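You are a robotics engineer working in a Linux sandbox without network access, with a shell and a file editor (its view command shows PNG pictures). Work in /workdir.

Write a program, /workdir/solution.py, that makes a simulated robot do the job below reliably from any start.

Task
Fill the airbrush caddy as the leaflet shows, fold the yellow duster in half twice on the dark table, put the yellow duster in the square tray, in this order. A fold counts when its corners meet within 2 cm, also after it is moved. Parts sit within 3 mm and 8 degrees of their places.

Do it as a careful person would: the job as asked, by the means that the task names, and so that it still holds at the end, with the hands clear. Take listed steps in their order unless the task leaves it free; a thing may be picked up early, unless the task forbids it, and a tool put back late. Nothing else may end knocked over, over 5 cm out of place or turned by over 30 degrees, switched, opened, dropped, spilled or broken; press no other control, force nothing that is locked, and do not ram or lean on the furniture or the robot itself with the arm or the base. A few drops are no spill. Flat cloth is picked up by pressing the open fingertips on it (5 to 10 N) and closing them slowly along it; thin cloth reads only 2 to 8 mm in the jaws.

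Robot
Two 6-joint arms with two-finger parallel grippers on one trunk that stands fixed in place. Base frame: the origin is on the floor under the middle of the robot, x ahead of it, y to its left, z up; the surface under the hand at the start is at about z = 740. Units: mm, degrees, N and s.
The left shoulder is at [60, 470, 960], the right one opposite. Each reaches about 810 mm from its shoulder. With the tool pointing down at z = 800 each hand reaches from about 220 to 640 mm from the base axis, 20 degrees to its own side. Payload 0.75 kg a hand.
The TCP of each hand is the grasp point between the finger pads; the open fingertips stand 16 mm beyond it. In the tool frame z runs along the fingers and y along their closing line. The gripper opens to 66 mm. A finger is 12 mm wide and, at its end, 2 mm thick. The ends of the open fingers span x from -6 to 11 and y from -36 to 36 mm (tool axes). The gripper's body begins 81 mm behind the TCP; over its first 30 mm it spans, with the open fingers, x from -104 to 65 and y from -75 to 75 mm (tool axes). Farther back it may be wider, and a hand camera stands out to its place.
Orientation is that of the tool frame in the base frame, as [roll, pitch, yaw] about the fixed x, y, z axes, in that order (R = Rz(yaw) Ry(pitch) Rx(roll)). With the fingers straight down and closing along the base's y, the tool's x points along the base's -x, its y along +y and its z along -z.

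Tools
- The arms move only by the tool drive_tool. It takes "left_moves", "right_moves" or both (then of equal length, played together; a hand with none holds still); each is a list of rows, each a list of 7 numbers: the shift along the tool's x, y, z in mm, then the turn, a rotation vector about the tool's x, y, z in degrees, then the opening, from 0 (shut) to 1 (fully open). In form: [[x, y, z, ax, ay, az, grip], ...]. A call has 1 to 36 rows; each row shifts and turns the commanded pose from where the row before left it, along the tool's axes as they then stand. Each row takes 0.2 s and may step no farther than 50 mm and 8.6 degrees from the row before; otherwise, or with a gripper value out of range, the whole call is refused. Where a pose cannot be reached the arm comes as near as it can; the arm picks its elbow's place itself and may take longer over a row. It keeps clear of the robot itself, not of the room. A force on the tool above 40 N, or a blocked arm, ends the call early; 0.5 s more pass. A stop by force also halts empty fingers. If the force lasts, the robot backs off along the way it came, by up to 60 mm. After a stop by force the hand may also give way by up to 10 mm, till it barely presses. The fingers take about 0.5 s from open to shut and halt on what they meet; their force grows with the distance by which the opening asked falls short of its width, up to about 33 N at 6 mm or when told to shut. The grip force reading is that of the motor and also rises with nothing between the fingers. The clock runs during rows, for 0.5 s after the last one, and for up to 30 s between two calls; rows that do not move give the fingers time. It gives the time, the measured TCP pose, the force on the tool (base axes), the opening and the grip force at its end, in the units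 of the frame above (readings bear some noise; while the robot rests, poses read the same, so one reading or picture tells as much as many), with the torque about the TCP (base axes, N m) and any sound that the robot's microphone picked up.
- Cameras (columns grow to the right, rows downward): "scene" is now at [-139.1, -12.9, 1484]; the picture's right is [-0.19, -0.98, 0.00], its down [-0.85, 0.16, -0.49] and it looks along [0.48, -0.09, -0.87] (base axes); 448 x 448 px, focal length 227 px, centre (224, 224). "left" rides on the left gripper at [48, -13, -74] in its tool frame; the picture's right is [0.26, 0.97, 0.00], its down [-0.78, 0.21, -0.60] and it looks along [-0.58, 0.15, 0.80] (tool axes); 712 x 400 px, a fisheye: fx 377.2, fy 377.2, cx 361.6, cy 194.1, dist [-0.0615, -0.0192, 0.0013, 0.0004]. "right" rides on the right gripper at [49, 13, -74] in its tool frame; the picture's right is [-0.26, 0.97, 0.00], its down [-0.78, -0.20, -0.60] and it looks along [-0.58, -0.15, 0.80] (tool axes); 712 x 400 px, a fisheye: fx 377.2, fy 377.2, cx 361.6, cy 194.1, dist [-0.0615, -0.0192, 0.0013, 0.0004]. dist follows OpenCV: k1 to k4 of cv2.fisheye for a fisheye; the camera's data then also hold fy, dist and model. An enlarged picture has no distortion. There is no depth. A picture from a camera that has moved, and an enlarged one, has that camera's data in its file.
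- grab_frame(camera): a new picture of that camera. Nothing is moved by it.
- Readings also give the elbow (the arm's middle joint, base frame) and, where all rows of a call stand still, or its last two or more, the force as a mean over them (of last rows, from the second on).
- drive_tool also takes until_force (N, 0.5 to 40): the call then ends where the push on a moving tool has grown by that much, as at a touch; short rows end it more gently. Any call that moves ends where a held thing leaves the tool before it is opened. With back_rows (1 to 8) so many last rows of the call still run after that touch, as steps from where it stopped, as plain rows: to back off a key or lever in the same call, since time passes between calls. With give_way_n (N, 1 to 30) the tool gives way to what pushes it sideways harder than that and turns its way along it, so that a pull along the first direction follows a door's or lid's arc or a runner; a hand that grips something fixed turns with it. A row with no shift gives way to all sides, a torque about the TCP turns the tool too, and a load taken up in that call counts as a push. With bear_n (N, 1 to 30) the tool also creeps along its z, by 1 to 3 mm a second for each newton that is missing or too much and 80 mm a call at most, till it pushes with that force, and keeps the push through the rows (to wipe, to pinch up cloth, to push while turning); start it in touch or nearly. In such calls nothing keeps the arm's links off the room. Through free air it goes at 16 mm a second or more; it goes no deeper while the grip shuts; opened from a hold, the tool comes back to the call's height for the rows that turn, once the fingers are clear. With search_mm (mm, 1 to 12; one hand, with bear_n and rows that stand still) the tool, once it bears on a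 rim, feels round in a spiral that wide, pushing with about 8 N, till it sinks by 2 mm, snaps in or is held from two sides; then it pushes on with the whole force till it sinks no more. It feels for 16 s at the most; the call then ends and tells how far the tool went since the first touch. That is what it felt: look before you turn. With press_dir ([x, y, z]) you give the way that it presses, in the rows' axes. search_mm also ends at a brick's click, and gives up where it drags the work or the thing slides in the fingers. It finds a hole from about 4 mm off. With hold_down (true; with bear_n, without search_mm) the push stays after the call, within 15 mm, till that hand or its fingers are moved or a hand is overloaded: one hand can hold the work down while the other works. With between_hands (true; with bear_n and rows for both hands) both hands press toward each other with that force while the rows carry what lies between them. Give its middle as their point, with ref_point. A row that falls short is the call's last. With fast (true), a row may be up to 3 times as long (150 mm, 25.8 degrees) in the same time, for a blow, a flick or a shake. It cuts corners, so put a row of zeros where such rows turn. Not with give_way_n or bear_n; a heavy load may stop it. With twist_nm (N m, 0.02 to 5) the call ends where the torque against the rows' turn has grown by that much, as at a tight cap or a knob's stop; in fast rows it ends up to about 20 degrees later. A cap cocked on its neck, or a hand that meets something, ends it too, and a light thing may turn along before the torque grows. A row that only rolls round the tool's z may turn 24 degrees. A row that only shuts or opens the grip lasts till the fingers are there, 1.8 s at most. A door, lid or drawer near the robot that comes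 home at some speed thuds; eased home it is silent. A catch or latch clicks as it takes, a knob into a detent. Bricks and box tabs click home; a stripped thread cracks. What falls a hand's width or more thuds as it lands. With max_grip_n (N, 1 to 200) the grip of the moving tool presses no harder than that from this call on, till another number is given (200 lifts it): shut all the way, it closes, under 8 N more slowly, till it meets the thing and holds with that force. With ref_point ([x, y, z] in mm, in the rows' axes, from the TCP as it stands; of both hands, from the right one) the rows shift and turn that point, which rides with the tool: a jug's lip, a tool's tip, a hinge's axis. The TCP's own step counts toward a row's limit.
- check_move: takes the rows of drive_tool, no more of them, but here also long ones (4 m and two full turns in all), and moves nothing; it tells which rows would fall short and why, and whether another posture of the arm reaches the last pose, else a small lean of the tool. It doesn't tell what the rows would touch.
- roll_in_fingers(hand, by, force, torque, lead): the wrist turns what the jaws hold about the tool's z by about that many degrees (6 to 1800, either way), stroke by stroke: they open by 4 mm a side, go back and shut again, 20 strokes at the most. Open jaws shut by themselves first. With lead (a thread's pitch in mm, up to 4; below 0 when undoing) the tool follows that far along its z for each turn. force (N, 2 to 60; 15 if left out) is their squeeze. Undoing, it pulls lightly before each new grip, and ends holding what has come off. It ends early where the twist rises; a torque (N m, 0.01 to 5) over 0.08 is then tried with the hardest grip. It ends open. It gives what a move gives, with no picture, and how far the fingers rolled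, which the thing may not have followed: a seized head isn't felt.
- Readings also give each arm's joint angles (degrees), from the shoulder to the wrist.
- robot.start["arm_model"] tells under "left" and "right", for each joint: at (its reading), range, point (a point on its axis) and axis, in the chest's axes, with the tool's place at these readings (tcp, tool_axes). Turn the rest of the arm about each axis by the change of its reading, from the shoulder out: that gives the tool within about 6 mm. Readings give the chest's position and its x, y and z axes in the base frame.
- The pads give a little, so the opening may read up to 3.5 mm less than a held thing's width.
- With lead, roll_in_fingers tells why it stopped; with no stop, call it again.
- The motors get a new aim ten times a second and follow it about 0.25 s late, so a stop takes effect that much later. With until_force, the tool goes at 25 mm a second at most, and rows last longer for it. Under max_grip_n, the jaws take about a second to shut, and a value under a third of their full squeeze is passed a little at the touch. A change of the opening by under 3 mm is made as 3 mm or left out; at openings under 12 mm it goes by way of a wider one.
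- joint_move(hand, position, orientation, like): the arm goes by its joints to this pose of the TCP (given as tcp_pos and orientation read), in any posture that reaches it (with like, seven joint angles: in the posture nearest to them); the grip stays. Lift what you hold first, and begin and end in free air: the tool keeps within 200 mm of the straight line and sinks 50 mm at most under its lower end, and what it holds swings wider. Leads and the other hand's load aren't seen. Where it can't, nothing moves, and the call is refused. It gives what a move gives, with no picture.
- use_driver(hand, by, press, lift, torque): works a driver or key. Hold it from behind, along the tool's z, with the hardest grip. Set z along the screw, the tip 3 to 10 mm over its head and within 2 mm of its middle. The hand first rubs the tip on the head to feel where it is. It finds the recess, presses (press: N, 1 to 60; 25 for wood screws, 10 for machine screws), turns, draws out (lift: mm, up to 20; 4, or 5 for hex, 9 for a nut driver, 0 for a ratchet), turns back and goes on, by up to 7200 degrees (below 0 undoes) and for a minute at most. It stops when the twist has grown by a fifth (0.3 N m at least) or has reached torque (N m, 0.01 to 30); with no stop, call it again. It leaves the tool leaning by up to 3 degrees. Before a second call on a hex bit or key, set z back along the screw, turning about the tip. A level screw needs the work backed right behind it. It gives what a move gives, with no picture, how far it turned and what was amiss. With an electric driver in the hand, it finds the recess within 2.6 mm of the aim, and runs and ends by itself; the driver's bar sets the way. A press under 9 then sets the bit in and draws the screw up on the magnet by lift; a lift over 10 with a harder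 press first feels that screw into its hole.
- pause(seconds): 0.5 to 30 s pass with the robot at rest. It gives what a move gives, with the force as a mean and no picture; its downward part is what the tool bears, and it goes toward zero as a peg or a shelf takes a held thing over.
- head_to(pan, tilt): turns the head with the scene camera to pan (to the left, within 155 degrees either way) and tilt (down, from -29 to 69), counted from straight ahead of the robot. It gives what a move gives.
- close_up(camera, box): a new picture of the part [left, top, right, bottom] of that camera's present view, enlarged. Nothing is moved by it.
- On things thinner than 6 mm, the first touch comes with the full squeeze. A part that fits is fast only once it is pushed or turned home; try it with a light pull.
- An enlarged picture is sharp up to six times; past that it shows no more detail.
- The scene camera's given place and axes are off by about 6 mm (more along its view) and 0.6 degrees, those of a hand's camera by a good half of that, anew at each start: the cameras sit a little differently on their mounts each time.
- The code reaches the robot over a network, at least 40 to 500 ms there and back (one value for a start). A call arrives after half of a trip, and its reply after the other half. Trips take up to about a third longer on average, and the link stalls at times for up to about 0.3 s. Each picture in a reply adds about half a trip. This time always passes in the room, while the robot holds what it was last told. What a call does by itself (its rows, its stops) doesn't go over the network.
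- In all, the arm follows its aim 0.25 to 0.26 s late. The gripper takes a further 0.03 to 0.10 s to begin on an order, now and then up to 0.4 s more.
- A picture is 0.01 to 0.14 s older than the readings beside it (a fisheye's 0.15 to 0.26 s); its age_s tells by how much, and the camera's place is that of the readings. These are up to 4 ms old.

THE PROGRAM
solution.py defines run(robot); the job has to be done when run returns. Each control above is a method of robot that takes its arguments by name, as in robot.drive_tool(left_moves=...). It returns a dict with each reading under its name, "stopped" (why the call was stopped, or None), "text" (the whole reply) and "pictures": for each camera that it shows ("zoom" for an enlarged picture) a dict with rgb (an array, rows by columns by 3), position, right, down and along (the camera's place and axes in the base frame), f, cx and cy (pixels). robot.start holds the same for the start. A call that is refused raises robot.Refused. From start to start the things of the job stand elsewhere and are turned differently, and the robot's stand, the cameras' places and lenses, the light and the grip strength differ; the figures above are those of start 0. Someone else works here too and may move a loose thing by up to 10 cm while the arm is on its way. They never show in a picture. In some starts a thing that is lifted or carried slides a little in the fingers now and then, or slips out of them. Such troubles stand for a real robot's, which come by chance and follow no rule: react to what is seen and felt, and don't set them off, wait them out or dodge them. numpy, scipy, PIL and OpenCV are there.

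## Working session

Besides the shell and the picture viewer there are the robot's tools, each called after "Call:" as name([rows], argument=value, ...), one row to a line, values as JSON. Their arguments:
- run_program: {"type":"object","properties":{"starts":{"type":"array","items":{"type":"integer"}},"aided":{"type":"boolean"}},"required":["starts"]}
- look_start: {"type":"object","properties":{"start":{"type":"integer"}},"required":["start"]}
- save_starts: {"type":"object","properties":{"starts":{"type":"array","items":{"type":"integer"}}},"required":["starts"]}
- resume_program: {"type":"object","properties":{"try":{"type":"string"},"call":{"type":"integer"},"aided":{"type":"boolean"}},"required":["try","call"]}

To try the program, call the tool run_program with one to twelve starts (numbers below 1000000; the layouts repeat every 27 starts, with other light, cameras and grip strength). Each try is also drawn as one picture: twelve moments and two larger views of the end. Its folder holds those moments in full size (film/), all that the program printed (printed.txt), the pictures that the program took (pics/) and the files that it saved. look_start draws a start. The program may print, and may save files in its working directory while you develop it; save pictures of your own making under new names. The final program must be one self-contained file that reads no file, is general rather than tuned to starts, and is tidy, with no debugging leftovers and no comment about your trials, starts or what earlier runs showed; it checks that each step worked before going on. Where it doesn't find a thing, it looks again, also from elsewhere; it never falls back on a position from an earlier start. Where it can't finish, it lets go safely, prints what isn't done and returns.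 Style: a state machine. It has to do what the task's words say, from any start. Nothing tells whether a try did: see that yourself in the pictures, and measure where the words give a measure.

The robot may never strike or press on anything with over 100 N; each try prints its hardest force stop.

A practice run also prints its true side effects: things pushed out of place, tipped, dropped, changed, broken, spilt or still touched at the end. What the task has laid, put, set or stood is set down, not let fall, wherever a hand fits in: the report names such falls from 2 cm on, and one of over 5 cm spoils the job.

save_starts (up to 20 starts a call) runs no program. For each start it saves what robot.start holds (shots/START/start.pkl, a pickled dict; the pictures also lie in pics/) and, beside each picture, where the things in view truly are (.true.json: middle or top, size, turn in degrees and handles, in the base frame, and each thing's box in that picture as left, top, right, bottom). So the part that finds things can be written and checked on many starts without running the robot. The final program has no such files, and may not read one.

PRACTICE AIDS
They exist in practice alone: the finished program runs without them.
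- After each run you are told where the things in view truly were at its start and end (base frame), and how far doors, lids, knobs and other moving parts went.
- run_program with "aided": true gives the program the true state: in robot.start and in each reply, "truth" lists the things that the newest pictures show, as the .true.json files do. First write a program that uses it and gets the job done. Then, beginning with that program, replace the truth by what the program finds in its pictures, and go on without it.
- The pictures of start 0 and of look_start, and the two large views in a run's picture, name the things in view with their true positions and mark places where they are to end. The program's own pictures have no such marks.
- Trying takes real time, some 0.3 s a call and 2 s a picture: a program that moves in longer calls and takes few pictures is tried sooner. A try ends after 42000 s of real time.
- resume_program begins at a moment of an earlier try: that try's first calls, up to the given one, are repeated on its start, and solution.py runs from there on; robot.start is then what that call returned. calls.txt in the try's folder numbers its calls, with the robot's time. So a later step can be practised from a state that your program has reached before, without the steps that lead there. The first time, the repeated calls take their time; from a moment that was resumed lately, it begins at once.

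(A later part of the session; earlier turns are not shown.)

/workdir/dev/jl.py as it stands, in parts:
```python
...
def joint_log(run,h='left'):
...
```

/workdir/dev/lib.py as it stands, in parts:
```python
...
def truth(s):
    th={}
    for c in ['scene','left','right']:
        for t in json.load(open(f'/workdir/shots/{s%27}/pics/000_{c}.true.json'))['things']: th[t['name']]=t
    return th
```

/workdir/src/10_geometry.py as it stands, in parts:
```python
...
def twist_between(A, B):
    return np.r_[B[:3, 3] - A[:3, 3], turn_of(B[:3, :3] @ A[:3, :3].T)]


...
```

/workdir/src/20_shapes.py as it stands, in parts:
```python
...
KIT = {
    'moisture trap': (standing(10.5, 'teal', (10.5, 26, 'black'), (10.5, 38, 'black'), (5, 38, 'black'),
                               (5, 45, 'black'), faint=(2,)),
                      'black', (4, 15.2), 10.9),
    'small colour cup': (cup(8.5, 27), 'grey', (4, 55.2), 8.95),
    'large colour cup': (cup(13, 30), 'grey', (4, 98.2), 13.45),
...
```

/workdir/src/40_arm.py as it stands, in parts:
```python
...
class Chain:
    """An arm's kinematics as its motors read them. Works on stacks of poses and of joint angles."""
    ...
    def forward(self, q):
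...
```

```bash
cd /workdir; cat dev/hooks.py dev/drv/aided1.py dev/build.py dev/lib.py dev/fake.py dev/ov.py dev/jl.py dev/mos.py; ls dev dev/drv runs
```

```text
# ======================================================== dev hooks
import pickle, time, os
np.set_printoptions(linewidth=200, suppress=True, precision=2)
_LOG = []
_state = {'n': 0, 'calls': 0, 'pics': 0, 't': 0}
def note(*a):
    with open('notes.txt', 'a') as f:
        print(f"[{_state['calls']} {_state['t']:.0f}s]", *[np.round(x, 2) if isinstance(x, (np.ndarray, float, list)) else x for x in a], file=f)
def _overlay(view, thing, T, others, tag):
    im = (255 * (view.rgb[:, :, ::-1] / 255) ** .75).astype('u1').copy()
    for TT, col in ((thing.T, (255, 255, 0)), (T, (255, 0, 255))):
        p, _ = view.outline(thing.at(TT), others)
        for u, v in view.project(carry(TT, p))[::1 if TT is T else 3] - .5: cv2.circle(im, (int(u * 16), int(v * 16)), 18, col, -1, cv2.LINE_AA, 4)
    _state['n'] += 1; os.makedirs('ov', exist_ok=True); name = f"{_state['calls']:03d}_{_state['n']:03d}"
    cv2.putText(im, name + ' ' + tag, (5, 22), 0, .7, (0, 255, 0), 2); cv2.imwrite(f'ov/{name}.jpg', im)
_search = search
def search(thing, view, doubt, others=()):
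    f = _search(thing, view, doubt, others)
    note('  search', thing.name, twist_between(thing.T, f.T), round(f.found, 2), f.count)
    _overlay(view, thing, f.T, others, f'{thing.name} {f.found:.2f}')
    return f
_call = Link.call
def _logged(self, control, **k):
    r = _call(self, control, **k); _state['calls'] += 1; _state['t'] = r.get('time_s', _state['t'])
    if r.get('stopped'): note('STOPPED', r['stopped'])
    if control == 'drive_tool' and ('reach' in r['text'] or 'short' in r['text'] or 'heard' in r['text'] or 'sound' in r['text']): note('TEXT', r['text'][:300].replace('\n', ' '))
    with open('calls.pkl', 'ab') as f: pickle.dump((control, k, dict(r)), f)
    return r
Link.call = _logged
def truth_things(reply):
    t = reply.get('truth') or []
    return {x['name']: x for x in (t['things'] if isinstance(t, dict) else t)}
def run(robot):
    pickle.dump(dict(robot.start), open('start.pkl', 'wb'))
    link = Link(robot); left, right = Arm(link, 'left'), Arm(link, 'right')
    for arm in (left, right): park(None, arm)
    link.call('head_to', pan=12, tilt=51)
    r = link.call('grab_frame', camera='scene'); th = truth_things(r); w = int(round(448 * r['pictures']['scene']['f'] / 1200))
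    for j in range(2):
        for i in range(3):
            x = 224 - 3 * w // 2 + i * w; y = 224 - w + j * w
            th.update(truth_things(link.call('close_up', camera='scene', box=[x, y, x + w, y + w])))
    d = np.array(th['yellow duster']['centre'])
    world = World(pose(position=(d[0] + 130, d[1] + 314, 750))); world.duster = np.array(th['yellow duster']['corners'])
    todo = []
    for n in ['airbrush', *KIT]:
        t = th[n]; c = np.array(t['centre'])
        if n == 'airbrush':
            R = turn(Z * (t['yaw'] + 180)); world.parts[n] = Thing(n, AIRBRUSH, pose(R, c - R[:, 1] * 12.5 + Z * .4))
        else: world.parts[n] = Thing(n, KIT[n][0], pose(None, c - Z * KIT[n][0].height / 2))
        if t['tilt'] < 6: todo.append(n)
    calibrate(world, left)
    planner = Planner(world, [left, right])
    for n in todo[:NPARTS]:
        for k in range(3):
            try:
                t0 = time.process_time(); m = planner.next_move(world.parts[n], k)
                note('PLAN', n, m.arm.name, m.final, m.cost, m.width, m.pick[:3, 2], m.arm.calibration.joints(m.pick), m.arm.calibration.joints(m.place), time.process_time() - t0)
                for a in (left, right):
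                    if a is not m.arm: park(world, a)
                if not m.arm.calibrated: calibrate(world, m.arm)
                h = Handler(world, m); h.take(); h.bring()
                h.seat() if m.final and n != 'airbrush' else h.set_down()
                e = h.release(); s = h.sight(e, spread(1.5, 2)); note('RESULT', n, world.error(s))
                if m.final: break
            except Trouble as t:
                note('TROUBLE', t); print(n, t)
                if left.held or right.held: return
                break
NPARTS = 5
import glob,sys,re
src=''.join(open(f).read() for f in sorted(glob.glob('/workdir/src/*.py')))
if len(sys.argv)>1:
    src+=open('/workdir/dev/hooks.py').read()+''.join(open(f'/workdir/dev/drv/{a}.py').read() for a in sys.argv[1:])
else:
    src=''.join(l for l in src.splitlines(True) if not l.rstrip().endswith('# dev'))
compile(src,'solution.py','exec'); open('/workdir/solution.py','w').write(src); print(len(src.splitlines()),'lines')
import glob,os,sys,pickle,json
os.environ.setdefault('OPENBLAS_NUM_THREADS','1')
exec(compile(''.join(open(f).read() for f in sorted(glob.glob('/workdir/src/*.py'))),'/workdir/dev/_all.py','exec'))
np.set_printoptions(linewidth=200,suppress=True,precision=2)
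def draw(view,things,others=(),k=1,box=None):
    im=cv2.resize((255*(view.rgb[:,:,::-1]/255)**.75).astype('u1'),None,fx=k,fy=k,interpolation=cv2.INTER_CUBIC)
    for t in things:
        p,tg=view.outline(t,[o for o in list(things)+list(others) if o is not t])
        for u,v in view.project(carry(t.T,p))*k-.5: cv2.circle(im,(int(u*16),int(v*16)),14,(255,0,255),-1,cv2.LINE_AA,4)
    if box is not None:
        b=(np.array(box)*k).astype(int); im=im[max(b[1],0):b[3],max(b[0],0):b[2]]
    return im
def sheet(ims,cols,size,path='/workdir/dev/a.png'):
    ims=[cv2.resize(i,size,interpolation=cv2.INTER_AREA) for i in ims]; ims+=[ims[0]*0]*(-len(ims)%cols)
    cv2.imwrite(path,np.vstack([np.hstack(ims[i:i+cols]) for i in range(0,len(ims),cols)]))
def truth(s):
    th={}
    for c in ['scene','left','right']:
        for t in json.load(open(f'/workdir/shots/{s%27}/pics/000_{c}.true.json'))['things']: th[t['name']]=t
    return th
import pickle,json,sys,os,time
os.environ.setdefault('OPENBLAS_NUM_THREADS','1')
os.makedirs('/tmp/fake',exist_ok=True); os.chdir('/tmp/fake'); open('notes.txt','w')
G={}; exec(compile(open('/workdir/solution.py').read(),'/workdir/solution.py','exec'),G); globals().update(G)
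class Fake:
    class Refused(Exception): pass
    def __init__(s,n):
        s.start=pickle.load(open(f'/workdir/shots/{n}/start.pkl','rb')); s.r={k:v for k,v in s.start.items() if k!='pictures'}; s.aim={}; s.t=0; s.width=10; s.pics=0
        s.truth=[t for c in('scene','left','right') for t in json.load(open(f'/workdir/shots/{n}/pics/000_{c}.true.json'))['things']]
    def put(s,h,T):
        c=Chain(1 if h=='left' else -1); s.aim[h]=T; q=c.joints(T); assert abs(c.forward(q)-T).max()<8,('reach',q)
        old=np.delete(s.r[h+'_joint angles'],2); w=np.array([.3,.7,.5,.25,.15,.35]); b=np.array([0,1.2,.5,0,0,0])
        s.r[h+'_joint angles']=np.insert(np.clip(old,q+b-w,q+b+w),2,0)
    def rep(s,**k): return dict(s.r,stopped=None,text='',time_s=s.t,truth=s.truth,**k)
    def joint_move(s,hand,position,orientation,like=None): s.t+=2; s.put(hand,pose(Rotation.from_euler('xyz',orientation,degrees=True).as_matrix(),position)); return s.rep()
    def head_to(s,**k): return s.rep()
    def grab_frame(s,camera): return s.rep(pictures=s.start['pictures'])
    def close_up(s,camera,box): s.pics+=1; s.t+=.5; return s.rep(pictures={'zoom':dict(s.start['pictures'][camera],rgb=np.zeros((712,712,3),'u1'),cx=356,cy=356)})
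    def drive_tool(s,**k):
        for h in('left','right'):
            rows=k.get(h+'_moves',[]); assert len(rows)<=36
            for r in rows:
                assert norm(r[:3])<=50 and norm(r[3:6])<=8.6
                s.put(h,s.aim[h]@pose(turn(r[3:6]),r[:3])); s.r[h+'_opening']=r[6]*66 or s.width
        s.t+=.2*max(len(k.get(h+'_moves',[])) for h in('left','right'))+.8
        return s.rep()
G['search']=lambda thing,view,doubt,others=():Fit(thing.T,np.eye(6)*50,1.,100)
G['pickle']=type('P',(),{'dump':lambda *a:0})
init=Handler.__init__
def hi(s,w,m): init(s,w,m); s.arm.link.robot.width=m.width
Handler.__init__=hi
if __name__=='__main__':
    G['NPARTS']=12
    for n in sys.argv[1:]:
        f=Fake(int(n)); t=time.time(); G['run'](f); print(n,'sim',round(f.t),'pics',f.pics,'cpu',round(time.time()-t))
import sys,glob,cv2,numpy as np
# usage: ov.py size run:pattern ...
size=int(sys.argv[1]); ims=[]
for a in sys.argv[2:]:
    r,pats=a.split(':')
    for p in pats.split(','):
        for f in sorted(glob.glob(f'/workdir/runs/{r}/ov/{p}*.jpg')): ims.append(cv2.resize(cv2.imread(f),(size,size),interpolation=cv2.INTER_AREA))
cols=min(len(ims),2000//size); ims+=[ims[0]*0]*(-len(ims)%cols)
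cv2.imwrite('/workdir/dev/a.png',np.vstack([np.hstack(ims[i:i+cols]) for i in range(0,len(ims),cols)]))
from lib import *
def calls(run):
    f=open(f'/workdir/runs/{run}/calls.pkl','rb'); out=[]
    while 1:
        try: out.append(pickle.load(f))
        except EOFError: return out
def joint_log(run,h='left'):
    c=Chain(1 if h=='left' else -1); aim=None; out=[]
    for i,(n,k,r) in enumerate(calls(run)):
        if n=='joint_move' and k['hand']==h: aim=pose(Rotation.from_euler('xyz',k['orientation'],degrees=True).as_matrix(),k['position']); cm=[c.joints(aim)]
        elif n=='drive_tool' and h+'_moves' in k:
            cm=[c.joints(aim)]
            for row in k[h+'_moves']: aim=aim@pose(turn(row[3:6]),row[:3]); cm.append(c.joints(aim))
        else: continue
        T=pose(Rotation.from_euler('xyz',r[h+'_orientation'],degrees=True).as_matrix(),r[h+'_tcp_pos'])
        out.append((i+1,np.array(cm),np.delete(r[h+'_joint angles'],2),c.joints(T)))
    return out
if __name__=='__main__':
    L=joint_log(sys.argv[1]); a,b=int(sys.argv[2]),int(sys.argv[3])
    for p,e in zip(L,L[1:]):
        if a<=e[0]<=b: print(e[0],len(e[1])-1,'dcmd',e[1][-1]-e[1][0],'dq',e[2]-p[2],'lag',e[2]-e[1][-1])
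    print(L[5][2],L[5][3])
import pickle,numpy as np,cv2,sys
def mosaic(path):
    L=pickle.load(open(path,'rb'))
    Z=[e['pictures']['zoom'] for e in L if e['name']=='close_up'][:6]
    im=np.vstack([np.hstack([z['rgb'] for z in Z[:3]]),np.hstack([z['rgb'] for z in Z[3:]])])
    p=dict(Z[0]); p['rgb']=im
    th={}
    for e in L:
        t=e.get('truth') or []
        for x in (t['things'] if isinstance(t,dict) else t): th[x['name']]=x
    return p,th,Z
if __name__=='__main__':
    out=[]
    for a in sys.argv[1:]:
        p,th,Z=mosaic(a); print([(z['f'],z['cx'],z['cy']) for z in Z],len(th))
        out.append(p['rgb'][100:800,:,::-1])
    cv2.imwrite('dev/a.png',np.vstack(out))
dev:
a.png
an1.py
an2.py
an3.py
an4.py
an5.py
b.png
ba.pkl
ba.py
base.py
build.py
drv
e1.py
e2.py
e3.py
e4.py
fake.py
fing.py
fing2.py
fing3.py
g1.py
g2.py
g3.py
hooks.py
jl.py
jl2.py
kin.py
lib.py
m0.png
m1.png
m2.png
mont.py
mos.py
ov.py
partviews.pkl
prof.py
prof2.py
prof3.py
sum.py
t1.py

dev/drv:
aided1.py
steps.py

runs:
003_start0
004_start0
005_start17
005_start22
005_start6
005_start8
006_start12
006_start13
006_start18
007_start25
008_start12
008_start16
008_start18
009_start12
```

```bash
cd /workdir/dev; cat > jl3.py <<'E'
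from jl import *
L=joint_log('009_start12'); c=Chain(1)
T0=c.forward(L[0][1][-1])
for e in L:
    if e[0]<32 or e[0]>99: print(e[0], 'cmd',twist_between(T0,c.forward(e[1][-1])),'got',twist_between(T0,c.forward(e[3])),'q',e[2]-L[0][1][-1])
E
python jl3.py
```

```text
1 cmd [0. 0. 0. 0. 0. 0.] got [-6.2  -0.94 -9.87  0.54  1.29  0.1 ] q [ 0.32  0.3   1.33 -0.1  -0.13  0.42]
2 cmd [ 0.  0.  0.  0.  0. -0.] got [-5.7  -1.04 -9.67  0.54  1.29  0.1 ] q [ 0.32  0.3   1.23 -0.1  -0.13  0.42]
3 cmd [ 0.  0.  0.  0.  0. -0.] got [-5.5  -0.84 -9.67  0.51  1.2   0.1 ] q [ 0.32  0.3   1.23 -0.1  -0.23  0.42]
4 cmd [ 0.  0.  0.  0.  0. -0.] got [-5.3  -0.84 -9.57  0.51  1.2   0.1 ] q [ 0.32  0.4   1.23 -0.1  -0.23  0.42]
5 cmd [ 0.  0.  0.  0.  0. -0.] got [-5.2  -0.84 -9.57  0.51  1.2   0.1 ] q [ 0.32  0.4   1.13 -0.1  -0.23  0.42]
6 cmd [-0.33  0.11 -0.01  0.03  0.09 -0.  ] got [-5.4  -0.84 -9.47  0.61  1.48  0.1 ] q [ 0.32  0.6   0.73 -0.1   0.27  0.32]
7 cmd [-0.66  0.22 -0.02  0.06  0.19  0.  ] got [-5.3  -0.84 -9.47  0.61  1.48  0.1 ] q [ 0.32  0.6   0.73 -0.1   0.37  0.32]
8 cmd [-0.99  0.34 -0.03  0.1   0.28  0.  ] got [-4.9  -1.04 -9.37  0.57  1.39  0.  ] q [ 0.32  0.6   0.73 -0.1   0.27  0.32]
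9 cmd [-1.32  0.45 -0.03  0.13  0.38  0.  ] got [-5.3  -0.94 -9.37  0.52  1.51 -0.1 ] q [ 0.32  0.6   0.73 -0.    0.37  0.22]
10 cmd [-1.65  0.56 -0.04  0.16  0.47  0.  ] got [-5.2  -0.94 -9.47  0.52  1.51 -0.1 ] q [ 0.32  0.6   0.63 -0.    0.37  0.22]
11 cmd [-1.98  0.67 -0.05  0.19  0.57  0.  ] got [-5.3  -0.54 -9.37  0.55  1.61 -0.1 ] q [ 0.22  0.6   0.63 -0.    0.47  0.12]
12 cmd [-2.31  0.79 -0.05  0.23  0.66  0.  ] got [-5.3  -0.44 -9.47  0.55  1.61 -0.1 ] q [ 0.22  0.7   0.63 -0.    0.47  0.12]
13 cmd [-2.64  0.9  -0.06  0.26  0.76  0.  ] got [-6.4  -0.14 -9.47  0.65  1.89 -0.1 ] q [ 0.22  0.7   0.63 -0.    0.77  0.02]
14 cmd [-2.97  1.01 -0.06  0.29  0.85  0.  ] got [-6.3  -0.04 -9.47  0.66  1.89 -0.2 ] q [ 0.22  0.7   0.63 -0.    0.77  0.02]
15 cmd [-3.3   1.12 -0.07  0.32  0.95  0.  ] got [-6.9   0.06 -9.37  0.7   2.3  -0.2 ] q [ 0.22  0.8   0.33  0.1   1.17 -0.08]
16 cmd [-3.63  1.23 -0.07  0.35  1.04  0.  ] got [-6.8   0.16 -9.37  0.66  2.21 -0.2 ] q [ 0.22  0.8   0.33  0.1   1.17 -0.08]
17 cmd [-3.96  1.35 -0.07  0.39  1.14 -0.  ] got [-5.9  -0.14 -9.47  0.6   2.02 -0.2 ] q [ 0.22  0.8   0.33  0.1   0.97 -0.08]
18 cmd [-3.63  1.23 -0.07  0.35  1.04  0.  ] got [-5.9  -0.04 -9.57  0.6   2.02 -0.2 ] q [ 0.22  0.8   0.33  0.1   0.97 -0.08]
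19 cmd [-3.3   1.12 -0.07  0.32  0.95  0.  ] got [-5.9   0.06 -9.67  0.6   2.02 -0.2 ] q [ 0.12  0.9   0.33  0.1   0.97 -0.08]
20 cmd [-2.97  1.01 -0.06  0.29  0.85  0.  ] got [-5.9   0.06 -9.77  0.6   2.02 -0.2 ] q [ 0.12  0.9   0.33  0.1   0.97 -0.08]
21 cmd [-2.64  0.9  -0.06  0.26  0.76  0.  ] got [-6.4   0.26 -9.77  0.66  2.21 -0.2 ] q [ 0.12  0.9   0.33  0.1   1.17 -0.08]
22 cmd [-2.31  0.79 -0.05  0.23  0.66  0.  ] got [-6.3   0.36 -9.77  0.66  2.21 -0.2 ] q [ 0.12  0.9   0.33  0.1   1.17 -0.08]
23 cmd [-1.98  0.67 -0.05  0.19  0.57  0.  ] got [ -6.     0.06 -10.67   0.66   2.21  -0.2 ] q [ 0.12  1.    0.33  0.1   1.07 -0.08]
24 cmd [-1.65  0.56 -0.04  0.16  0.47  0.  ] got [ -5.9    0.06 -10.67   0.66   2.21  -0.2 ] q [ 0.12  1.    0.23  0.1   1.07 -0.08]
25 cmd [-1.32  0.45 -0.03  0.13  0.38  0.  ] got [ -5.    -0.24 -10.67   0.63   2.11  -0.2 ] q [ 0.12  1.1   0.03  0.1   1.07 -0.08]
26 cmd [-0.99  0.34 -0.03  0.1   0.28  0.  ] got [ -3.2   -0.24 -10.27   0.55   1.61  -0.2 ] q [ 0.12  1.2  -0.07 -0.    0.57 -0.08]
27 cmd [-0.66  0.22 -0.02  0.06  0.19  0.  ] got [ -3.1   -0.24 -10.37   0.52   1.51  -0.2 ] q [ 0.12  1.2  -0.07 -0.    0.57 -0.08]
28 cmd [-0.33  0.11 -0.01  0.03  0.09 -0.  ] got [ -3.    -0.24 -10.37   0.52   1.51  -0.2 ] q [ 0.12  1.2  -0.07 -0.    0.57 -0.08]
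29 cmd [0. 0. 0. 0. 0. 0.] got [ -2.9   -0.24 -10.37   0.52   1.51  -0.2 ] q [ 0.12  1.2  -0.07 -0.    0.57 -0.08]
30 cmd [-0.62  0.21 -0.79  0.05  0.14  0.  ] got [ -2.9   -0.14 -12.07   0.52   1.51  -0.2 ] q [ 0.12  1.2   0.23 -0.    0.17 -0.08]
31 cmd [-1.24  0.42 -1.58  0.1   0.28  0.  ] got [ -3.6   -0.04 -14.37   0.52   1.51  -0.2 ] q [ 0.12  1.2   0.63 -0.   -0.13 -0.08]
100 cmd [-0.11 -0.32  0.   -0.09  0.03  0.02] got [ -4.2    0.86 -13.27   0.59   1.7   -0.2 ] q [ 0.02  1.1   0.63 -0.    0.17 -0.18]
101 cmd [ 0.  0.  0.  0.  0. -0.] got [ -4.1    0.86 -13.27   0.59   1.7   -0.2 ] q [ 0.02  1.1   0.63 -0.    0.07 -0.18]
102 cmd [-9.1  -8.16 -3.73  0.09  0.91 -1.48] got [ -9.7   -3.74 -19.27   0.75   2.39  -0.9 ] q [ 0.72  1.1   1.73  0.1  -0.23 -0.28]
103 cmd [0. 0. 0. 0. 0. 0.] got [ -3.6    2.06 -12.97   0.68   1.67  -0.1 ] q [-0.08  1.1   0.53 -0.1   0.27 -0.18]
104 cmd [ -9.58 -12.7    3.53   1.03   0.41  -0.21] got [-12.   -12.14 -12.77   1.84   2.2   -0.4 ] q [ 2.12  1.1   0.53 -1.    1.17  1.92]
105 cmd [0. 0. 0. 0. 0. 0.] got [ -2.3   -0.24 -17.27   0.65   1.89   0.1 ] q [ 0.12  1.9  -0.07 -0.    0.17  0.12]
106 cmd [ -0.32 -16.29  10.5   -1.84  -1.05  -2.  ] got [ -4.6  -11.14 -11.97  -0.94   1.    -1.53] q [ 0.82  1.    0.63  1.3  -0.83 -0.98]
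107 cmd [0. 0. 0. 0. 0. 0.] got [ -0.8    4.26 -10.27   0.47   1.11   0.3 ] q [-0.38  0.9   0.23 -0.1  -0.03 -0.08]
108 cmd [-2.53  5.51 -8.86  0.02  1.89 -0.29] got [ -5.9    4.06 -16.57   0.41   2.94  -0.5 ] q [-0.48  1.6   0.33  0.6   1.07 -1.08]
109 cmd [0. 0. 0. 0. 0. 0.] got [ -4.2    2.66 -13.37   0.56   1.92  -0.  ] q [-0.18  1.1   0.63  0.1   0.27 -0.18]
110 cmd [3.28 7.37 5.39 0.28 0.14 0.24] got [-1.2   7.66 -7.87  0.53  1.83 -0.1 ] q [-0.78  1.   -0.37  0.1   1.27 -0.88]
111 cmd [-0.  0. -0.  0.  0.  0.] got [ -3.5    3.26 -17.57   0.75   2.17   0.1 ] q [-0.18  1.7   0.43 -0.    0.27 -0.18]
112 cmd [ 1.7   8.78 -4.01  0.14  0.12  0.53] got [ -3.3    6.46 -21.77   0.75   2.18   0.4 ] q [-0.48  1.7   1.23 -0.1  -0.63 -0.18]
113 cmd [-0.  0. -0.  0.  0.  0.] got [ -3.1    2.86 -16.27   0.68   1.99   0.2 ] q [-0.18  1.6   0.33 -0.    0.27 -0.08]
114 cmd [-2.11 12.88 -2.95  1.35  0.7   1.01] got [ -7.3   11.36 -22.67   1.87   2.94   0.5 ] q [-0.58  1.4   1.93 -0.8   0.17  0.02]
115 cmd [-0.  0. -0.  0.  0.  0.] got [ -4.2    0.76 -13.87   0.58   1.7    0.  ] q [ 0.12  1.1   0.73 -0.    0.07  0.02]
116 cmd [ 4.72 10.39 -8.12  0.28  0.42  1.22] got [  1.4   10.36 -16.97   0.4    1.24   1.  ] q [-1.08  1.4   0.73 -0.   -0.73 -0.08]
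117 cmd [-0.  0. -0.  0.  0.  0.] got [ -5.3    2.56 -13.87   0.61   1.8    0.2 ] q [-0.08  0.8   1.23 -0.   -0.13  0.02]
118 cmd [-0.  0. -0.  0.  0.  0.] got [-1.5   1.66 -6.77  0.11  0.7   0.1 ] q [-0.18  0.5   0.53  0.1  -0.23 -0.18]
119 cmd [-0.  0. -0.  0.  0.  0.] got [-1.8   2.76 -6.67  0.21  0.67 -0.  ] q [-0.18  0.3   0.73 -0.   -0.23 -0.28]
120 cmd [-0.  0. -0.  0.  0.  0.] got [-1.4   1.16 -7.47  0.24  0.76  0.1 ] q [-0.08  0.6   0.43 -0.   -0.13 -0.08]
121 cmd [-0.  0. -0.  0.  0.  0.] got [-0.5   3.46 -8.77  0.46  0.79  0.2 ] q [-0.28  0.7   0.43 -0.2  -0.23 -0.08]
122 cmd [-0.  0. -0.  0.  0.  0.] got [-1.2   2.76 -7.07  0.17  0.58  0.2 ] q [-0.28  0.3   0.73 -0.   -0.43 -0.08]
123 cmd [ 0.  0. -0.  0.  0.  0.] got [-1.9   1.86 -7.57  0.39  0.6   0.1 ] q [-0.08  0.4   0.83 -0.2  -0.43  0.12]
124 cmd [ 0.  0. -0.  0.  0.  0.] got [-0.6   2.16 -6.27  0.36  0.51  0.4 ] q [-0.18  0.4   0.43 -0.2  -0.23  0.22]
125 cmd [ 0.  0. -0.  0.  0.  0.] got [-2.1   1.56 -8.17  0.36  0.51  0.2 ] q [-0.08  0.3   1.03 -0.1  -0.73  0.12]
```

```bash
cd /workdir/dev; cat > t2.py <<'E'
from lib import *
for s in range(27):
    th=truth(s); d=th['yellow duster']; c=np.array(d['corners']); on=[]
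    for n in ['airbrush',*KIT]:
        if n in th:
            p=np.array(th[n]['centre'])
            if p[1]<c[:,1].max()+15: on.append(n.split()[0]+str(int(th[n]['tilt'])))
        else: on.append('?'+n.split()[0])
    tr=[v for k,v in th.items() if 'tray' in k]
    print(s,np.round(d['centre']).astype(int),np.round(c[:,:2].mean(0)),[np.round(t['centre']).astype(int).tolist() for t in tr],on)
print(json.dumps(truth(1),indent=0)[:10].strip()); 
for k,v in truth(1).items(): print(k,{a:b for a,b in v.items() if a not in('name','box')})
E
python t2.py
```

```text
Traceback (most recent call last):
  File "/workdir/dev/t2.py", line 10, in <module>
    print(s,np.round(d['centre']).astype(int),np.round(c[:,:2].mean(0)),[np.round(t['centre']).astype(int).tolist() for t in tr],on)
                                                                                  ~^^^^^^^^^^
KeyError: 'centre'
```

```bash
cd /workdir; python dev/mos.py runs/005_start6/log.pkl runs/005_start22/log.pkl
```

```text
[(1196.1, 672.0, 448.0), (1196.1, 224.0, 448.0), (1196.1, -224.0, 448.0), (1196.1, 672.0, 0.0), (1196.1, 224.0, 0.0), (1196.1, -224.0, 0.0)] 16
[(1201.0, 672.0, 448.0), (1201.0, 224.0, 448.0), (1201.0, -224.0, 448.0), (1201.0, 672.0, 0.0), (1201.0, 224.0, 0.0), (1201.0, -224.0, 0.0)] 16
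```

View /workdir/dev/a.png

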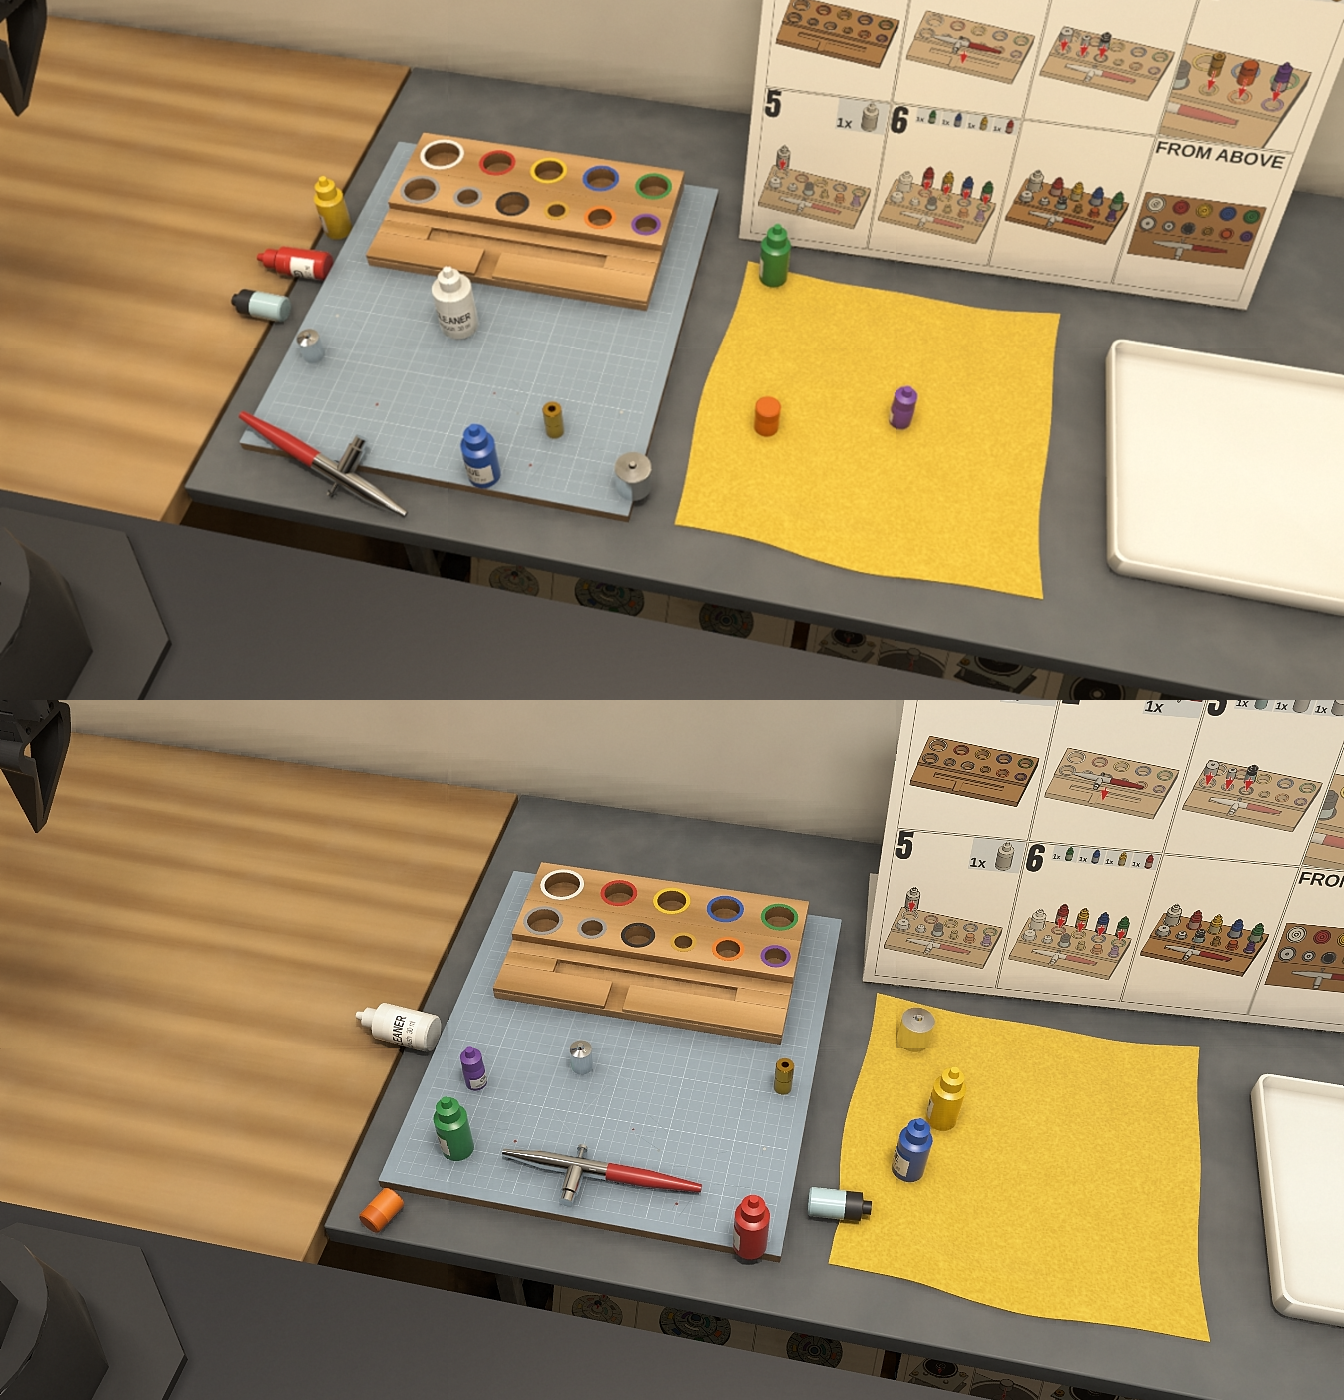

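```bash
cd /workdir/dev; cat > t2.py <<'E'
from lib import *
for s in range(27):
    th=truth(s); d=th['yellow duster']; c=np.array(d['corners']); on=[]
    for n in ['airbrush',*KIT]:
        if n in th:
            p=np.array(th[n]['centre'])
            if p[1]<c[:,1].max()+15: on.append(n.split()[0]+str(int(th[n]['tilt'])))
        else: on.append('?'+n.split()[0])
    tr=[v for k,v in th.items() if 'tray' in k]
    print(s,np.round(c[:,:2].mean(0)),[np.round(t['top'] if 'top' in t else 0).astype(int).tolist() for t in tr],on)
for k,v in list(truth(1).items())[:]: print(k,{a:b for a,b in v.items() if a not in('name','box')})
E
python t2.py | cut -c1-330
```

```text
0 [ 426. -176.] [[421, -445, 744]] ['nozzle0', 'blue0']
1 [ 476. -126.] [[471, -395, 744]] ['large2', 'brass87', 'blue0']
2 [476. -76.] [[471, -345, 744]] ['large0', 'nozzle85', 'blue0']
3 [ 476. -176.] [[471, -445, 744]] ['nozzle1', 'cleaner5', 'red0']
4 [426. -76.] [[421, -345, 744]] ['brass0', 'blue5', 'yellow0', 'red0']
5 [526. -26.] [[521, -295, 744]] ['moisture0', 'small0']
6 [426. -26.] [[421, -295, 744]] ['needle0', 'nozzle0', 'green0']
7 [476. -76.] [[471, -345, 744]] ['airbrush0', 'large1']
8 [526.  24.] [0] ['moisture0', '?nozzle', 'cleaner1']
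9 [476. -26.] [0] ['small0', '?needle', '?brass', 'blue2', 'red0']
10 [ 526. -126.] [[521, -395, 744]] ['small2', 'brass1']
11 [526. -26.] [0] ['needle2', '?brass']
12 [426. -26.] [[421, -295, 744]] ['moisture0', 'small0']
13 [476. -26.] [[471, -295, 744]] ['small2', 'nozzle0', 'blue0', 'red0']
14 [426. -26.] [[421, -295, 744]] ['moisture0', 'small0', 'blue0']
15 [ 476. -176.] [[471, -445, 744]] ['needle0', 'nozzle2', 'green2']
16 [ 480. -146.] [[471, -395, 744]] ['moisture0', 'cleaner1', 'green0']
17 [526.  24.] [[521, -245, 744]] ['brass90', 'green1', 'blue0']
18 [426.  24.] [[421, -245, 744]] ['nozzle1', 'red0']
19 [ 526. -126.] [[521, -395, 744]] ['moisture0', 'nozzle1']
20 [426. -26.] [[421, -295, 744]] ['small0', 'nozzle89', 'cleaner0']
21 [ 426. -126.] [[421, -395, 744]] ['large0']
22 [ 426. -126.] [[421, -395, 744]] ['moisture88', 'large1', 'blue0', 'yellow0']
23 [ 426. -126.] [[421, -395, 744]] ['large86', 'red2']
24 [ 426. -126.] [[421, -395, 744]] ['large0', 'nozzle2', '?brass', 'blue0']
25 [476. -76.] [[471, -345, 744]] ['large1', 'yellow0']
26 [538. -99.] [0] ['red3']
airbrush {'centre': [367.0, 180.0, 756.0], 'size': [150.0, 38.0, 13.0], 'yaw': -90.0, 'tilt': 0, 'foot_top_z': [750.0, 763.0]}
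red paint bottle {'centre': [316.0, 195.0, 771.0], 'size': [24.0, 24.0, 62.0], 'yaw': 13.0, 'tilt': 0, 'foot_top_z': [740.0, 802.0]}
yellow paint bottle {'centre': [316.0, 246.0, 771.0], 'size': [24.0, 24.0, 62.0], 'yaw': 88.0, 'tilt': 0, 'foot_top_z': [740.0, 802.0]}
blue paint bottle {'centre': [476.0, -34.0, 772.0], 'size': [24.0, 24.0, 62.0], 'yaw': 122.0, 'tilt': 0, 'foot_top_z': [741.0, 803.0]}
green paint bottle {'centre': [444.0, 105.0, 781.0], 'size': [24.0, 24.0, 62.0], 'yaw': -148.0, 'tilt': 0, 'foot_top_z': [750.0, 812.0]}
cleaner bottle {'centre': [377.0, 46.0, 784.0], 'size': [30.0, 30.0, 68.0], 'yaw': 100.0, 'tilt': 0, 'foot_top_z': [750.0, 818.0]}
large colour cup {'centre': [419.0, -16.0, 756.0], 'size': [26.0, 26.0, 30.0], 'yaw': -78.0, 'tilt': 2, 'foot_top_z': [741.0, 772.0]}
small colour cup {'centre': [384.0, 356.0, 753.0], 'size': [17.0, 17.0, 27.0], 'yaw': -165.0, 'tilt': 0, 'foot_top_z': [740.0, 767.0]}
moisture trap {'centre': [456.0, 150.0, 772.0], 'size': [21.0, 21.0, 45.0], 'yaw': -75.0, 'tilt': 0, 'foot_top_z': [750.0, 795.0]}
brass hose coupler {'centre': [429.0, 13.0, 748.0], 'size': [14.0, 14.0, 30.0], 'yaw': -12.0, 'tilt': 87, 'foot_top_z': [737.0, 759.0]}
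nozzle pot {'centre': [570.0, 43.0, 764.0], 'size': [19.0, 19.0, 28.0], 'yaw': -48.0, 'tilt': 0, 'foot_top_z': [750.0, 778.0]}
needle oil bottle {'centre': [451.0, 352.0, 761.0], 'size': [17.0, 17.0, 42.0], 'yaw': -93.0, 'tilt': 0, 'foot_top_z': [740.0, 782.0]}
yellow duster {'centre': [472.0, -124.0, 741.0], 'corners': [[346.0, 7.0, 741.0], [342.0, -253.0, 741.0], [605.0, -260.0, 741.0], [609.0, 0.0, 741.0]], 'top_z': 742.0, 'own_corners': [[605.0, -260.0, 741.0], [609.0, 0.0, 741.0], [346.0, 7.0, 741.0], [342.0, -253.0, 741.0]], 'lies_open': 1.0}
dark table {'top': [550.0, -100.0, 740.0], 'size': [928.0, 488.0], 'yaw': -90.0}
square tray {'top': [471.0, -395.0, 744.0], 'size': [194.0, 194.0], 'yaw': 90.0}
airbrush project board {'centre': [511.0, 190.0, 745.0], 'size': [300.0, 340.0, 10.0], 'yaw': -90.0, 'tilt': 0, 'foot_top_z': [740.0, 750.0]}
```

```bash
cd /workdir; grep -v calibrate runs/008_start12/notes.txt | cut -c1-150 | head -90
```

```text
[12 11s]   search fingertips [-3.72 -0.81  5.21 -0.26  0.28 -0.08] 0.97 153
[13 11s]   search caddy [ 0.16 -3.51  2.35 -0.29 -1.12 -1.58] 0.97 844
[15 18s]   search caddy [-0.77 -1.97 -0.88 -0.21  0.14 -0.14] 0.95 903
[18 27s]   search caddy [ 2.22  1.49  1.33  0.32 -0.16 -0.03] 0.98 858
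[18 27s] PLAN airbrush left True 1.67 12.9 [ 0. -0. -1.] [ 37.98  21.61 123.97  -0.1   33.26 -53.64] [ 23.61  40.78  82.77  -0.06  55.29 -68.08] 0.57
[20 33s]   search airbrush [ 2.16  1.53 -3.04  3.56 -1.58  0.93] 0.67 185
[23 36s]   search airbrush [-0.26  0.18 -0.83 -1.19 -1.99 -0.19] 0.64 225
[28 43s] at grasp [-1.16  0.76 -1.15]
[29 45s] closed 12.1 12.9 17.4
[31 50s]   search caddy [-0.    0.66  1.02 -0.23 -0.16  0.15] 0.88 520
[31 50s]   search airbrush [ 1.73 -0.16 -1.82 -3.63 -0.49 -0.27] 0.69 201
[31 50s] in hand [-0.18  1.75  1.8  -0.5  -3.63  0.3 ] 0.69 12.1
[33 52s]   search caddy [-0.15  0.35  0.13  0.    0.02  0.03] 0.91 483
[33 52s]   search airbrush [ 0.22 -0.14 -0.87 -0.43 -0.03 -0.21] 0.62 202
[33 52s] in hand [-0.2   0.24  0.85 -0.04 -0.42  0.21] 0.62 12.1
[38 59s] set down 1.5 -3.15
[39 61s] set down 3 -3.2
[40 62s] set down 5 -5.83
[43 66s]   search airbrush [ 0.06  1.65 -2.81 -3.44  1.12  1.62] 0.69 156
[43 66s] RESULT airbrush (np.float64(2.6749106181942595), np.float64(3.94434249840678))
[43 66s] PLAN moisture trap left True 0.4 21.0 [ 0.09  0.11 -0.99] [ 47.09  60.71  43.58  -8.1   75.36 -82.51] [18.53 50.21 60.57 -0.11 75.74 -3.01] 0
[45 70s]   search moisture trap [ 3.96  0.18  0.04 -0.12  0.2  -2.25] 0.78 163
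[49 74s]   search moisture trap [-0.14 -0.06  0.69 -0.09 -0.06 -0.04] 0.75 163
[52 79s] at grasp [ 0.25 -0.56  0.06]
[53 82s] closed 19.9 21.0 18.5
[55 88s]   search caddy [-1.77 -0.38  0.07  0.03  0.1   0.16] 0.91 407
[55 88s]   search moisture trap [ 0.34 -1.22 -3.42 -1.71  0.23  0.05] 0.83 125
[55 88s] in hand [-1.22 -1.03  3.28  1.67 -0.38  0.18] 0.83 19.9
[57 90s]   search caddy [-0.07  0.27 -0.29  0.01  0.06 -0.01] 0.92 434
[57 90s]   search moisture trap [ 0.1   0.04 -0.26  0.01  0.    0.  ] 0.87 125
[57 90s] in hand [-0.11  0.06  0.25 -0.01  0.   -0.  ] 0.87 19.9
[62 97s] over hole [-0.77  0.12  0.64]
[63 99s] entered 9.92 [-0.97  1.17 -9.92] [0.  1.1 3.3]
[65 100s]   search caddy [-0.28 -0.72 -0.22  0.06 -0.02 -0.05] 0.94 402
[65 100s]   search moisture trap [-0.06  0.01  0.11  0.07  0.04 -0.  ] 0.83 125
[65 100s] in hand [ 0.08 -0.01 -0.1  -0.06  0.06 -0.01] 0.83 19.9
[70 107s] over hole [-2.05  0.81 -1.42]
[71 109s] entered 7.14 [-1.34  0.54 -7.14] [-0.4  0.4  1.8]
[72 111s] bottom -0.56 [-0.95 -0.38  0.56] [ 0.5 -0.3  5.2]
[75 115s]   search moisture trap [ 0.64  0.11  0.63 -0.31  0.71  1.26] 0.76 130
[75 115s] RESULT moisture trap (np.float64(1.0529070573136095), np.float64(0.7705320721560821))
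[75 115s] PLAN small colour cup left True 2.23 17.0 [ 0.09 -0.11 -0.99] [48.11 62.7  41.59  0.34 66.42 -3.53] [ 13.02  38.53  85.72   4.86  47.4  -31.
[77 120s]   search small colour cup [ 0.21  1.01  0.81 -0.31  0.05 -0.04] 0.83 103
[83 127s]   search small colour cup [ 0.6   0.43 -0.42  0.08  0.12 -0.  ] 0.8 101
[88 134s] at grasp [-0.93 -0.39 -0.02]
[89 136s] closed 16.0 17.0 18.2
[91 141s]   search caddy [-1.21 -0.01  0.06  0.04  0.08  0.04] 0.94 601
[91 141s]   search small colour cup [-0.13 -0.2  -0.14  0.38  0.49  0.  ] 0.83 79
[91 141s] in hand [-0.   -0.24  0.14  0.02  0.62 -0.  ] 0.83 16.0
[93 143s]   search caddy [ 0.39  0.31  0.78 -0.02 -0.01  0.11] 0.92 597
[93 143s]   search small colour cup [ 0.01  0.05 -0.08  0.1   0.24  0.  ] 0.8 77
[93 143s] in hand [ 0.03  0.04  0.08  0.08  0.25 -0.01] 0.8 16.0
[98 150s] over hole [-0.4   0.04 -0.11]
[99 152s] entered 4.8 [-0.56 -1.02 -4.8 ] [-4.   0.   2.5]
[100 153s] bottom -0.55 [-0.91  0.97  0.55] [-3.   0.9  5.2]
[103 157s]   search small colour cup [ 0.65 -0.15 -0.33 -0.03 -0.01  0.  ] 0.87 70
[103 157s] RESULT small colour cup (np.float64(0.6668789213649181), np.float64(0.024566250205935287))
[103 157s] PLAN large colour cup left True 0.5 26.0 [ 0.  0. -1.] [ 32.88  26.13 110.67   0.05  41.96   1.43] [ 9.41 40.96 79.71  0.09 58.03 -2.08] 1.
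[105 161s]   search large colour cup [ 0.51 -1.28  1.03 -0.27  0.21  2.8 ] 0.88 135
[110 167s]   search large colour cup [-0.23  0.38 -0.4   0.13  0.09 -0.1 ] 0.89 133
[115 174s] at grasp [-2.73  1.7  -0.09]
[116 177s] closed 25.0 26.0 19.1
[118 180s]   search caddy [-1.26 -0.19  0.19  0.03  0.32 -0.01] 0.96 307
[118 180s]   search large colour cup [ 0.85 -0.17  1.14  0.26 -0.2   0.01] 0.87 117
[118 180s] in hand [-0.87 -0.02 -1.14 -0.29 -0.15 -0.01] 0.87 25.0
[120 182s]   search caddy [ 0.12 -0.4   0.14  0.03  0.02 -0.04] 0.94 310
[120 182s]   search large colour cup [-0.06 -0.08  0.04 -0.18  0.08  0.  ] 0.79 117
[120 182s] in hand [ 0.05 -0.09 -0.04  0.19  0.05 -0.  ] 0.79 25.0
[125 189s] over hole [-0.86 -0.31 -0.13]
[126 191s] entered 5.37 [ 1.2   0.43 -5.37] [-3.4  1.5  1.5]
[127 192s] bottom -0.77 [ 0.71 -0.05  0.77] [-3.2  0.2  4.2]
[130 196s]   search large colour cup [-0.16  0.23 -0.11 -0.07  0.03  0.  ] 0.91 95
[130 196s] RESULT large colour cup (np.float64(0.28553950274757145), np.float64(0.07457210803767064))
[130 196s] PLAN needle oil bottle left True 0.63 16.9 [-0.28  0.   -0.96] [ 1.91 47.77 71.66  0.63 75.54  0.1 ] [23.65 56.22 50.8  16.62 74.33 77.54] 
[132 199s]   search needle oil bottle [ 0.88  0.4  -0.33 -0.29 -0.03  0.03] 0.79 128
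[134 201s]   search needle oil bottle [ 0.11  0.51  0.04 -0.03 -0.09  0.  ] 0.68 126
[137 206s] at grasp [ 0.22  0.54 -0.09]
[138 208s] closed 15.2 16.9 19.7
[140 213s]   search caddy [ 0.52 -2.21  0.2  -0.4   0.25 -0.1 ] 0.84 295
[140 213s]   search needle oil bottle [-0.14 -0.41 -0.32 -0.16  0.13 -0.  ] 0.84 95
[140 213s] in hand [ 0.32 -0.09  0.42 -0.03  0.21 -0.01] 0.84 15.2
[142 215s]   search caddy [-0.09  0.86 -0.21  0.07  0.    0.08] 0.81 278
[142 215s]   search needle oil bottle [-0.14 -0.12  0.16 -0.13  0.25 -0.  ] 0.88 95
[142 215s] in hand [ 0.21  0.07 -0.11 -0.15  0.24 -0.04] 0.88 15.2
[147 222s] over hole [ 0.95 -1.18  1.9 ]
[148 224s] entered 6.16 [-0.19 -0.5  -6.16] [-3.7  1.8  2.5]
[149 225s] bottom -0.82 [ 0.08 -0.76  0.82] [-9.3  5.9  3.8]
[152 229s]   search needle oil bottle [ 0.71  1.01 -1.06  0.56 -0.75  0.13] 0.82 97
[152 229s] RESULT needle oil bottle (np.float64(1.2186547694230145), np.float64(0.9106501450765347))
```

```bash
cd /workdir; ls runs/008_start12/ov | tr '\n' ' '; python dev/ov.py 500 008_start12:02,03,04
```

```text
012_001.jpg 013_002.jpg 015_003.jpg 018_004.jpg 020_005.jpg 023_006.jpg 031_007.jpg 031_008.jpg 033_009.jpg 033_010.jpg 043_011.jpg 045_012.jpg 049_013.jpg 055_014.jpg 055_015.jpg 057_016.jpg 057_017.jpg 065_018.jpg 065_019.jpg 075_020.jpg 077_021.jpg 083_022.jpg 091_023.jpg 091_024.jpg 093_025.jpg 093_026.jpg 103_027.jpg 105_028.jpg 110_029.jpg 118_030.jpg 118_031.jpg 120_032.jpg 120_033.jpg 130_034.jpg 132_035.jpg 134_036.jpg 140_037.jpg 140_038.jpg 142_039.jpg 142_040.jpg 152_041.jpg 
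```

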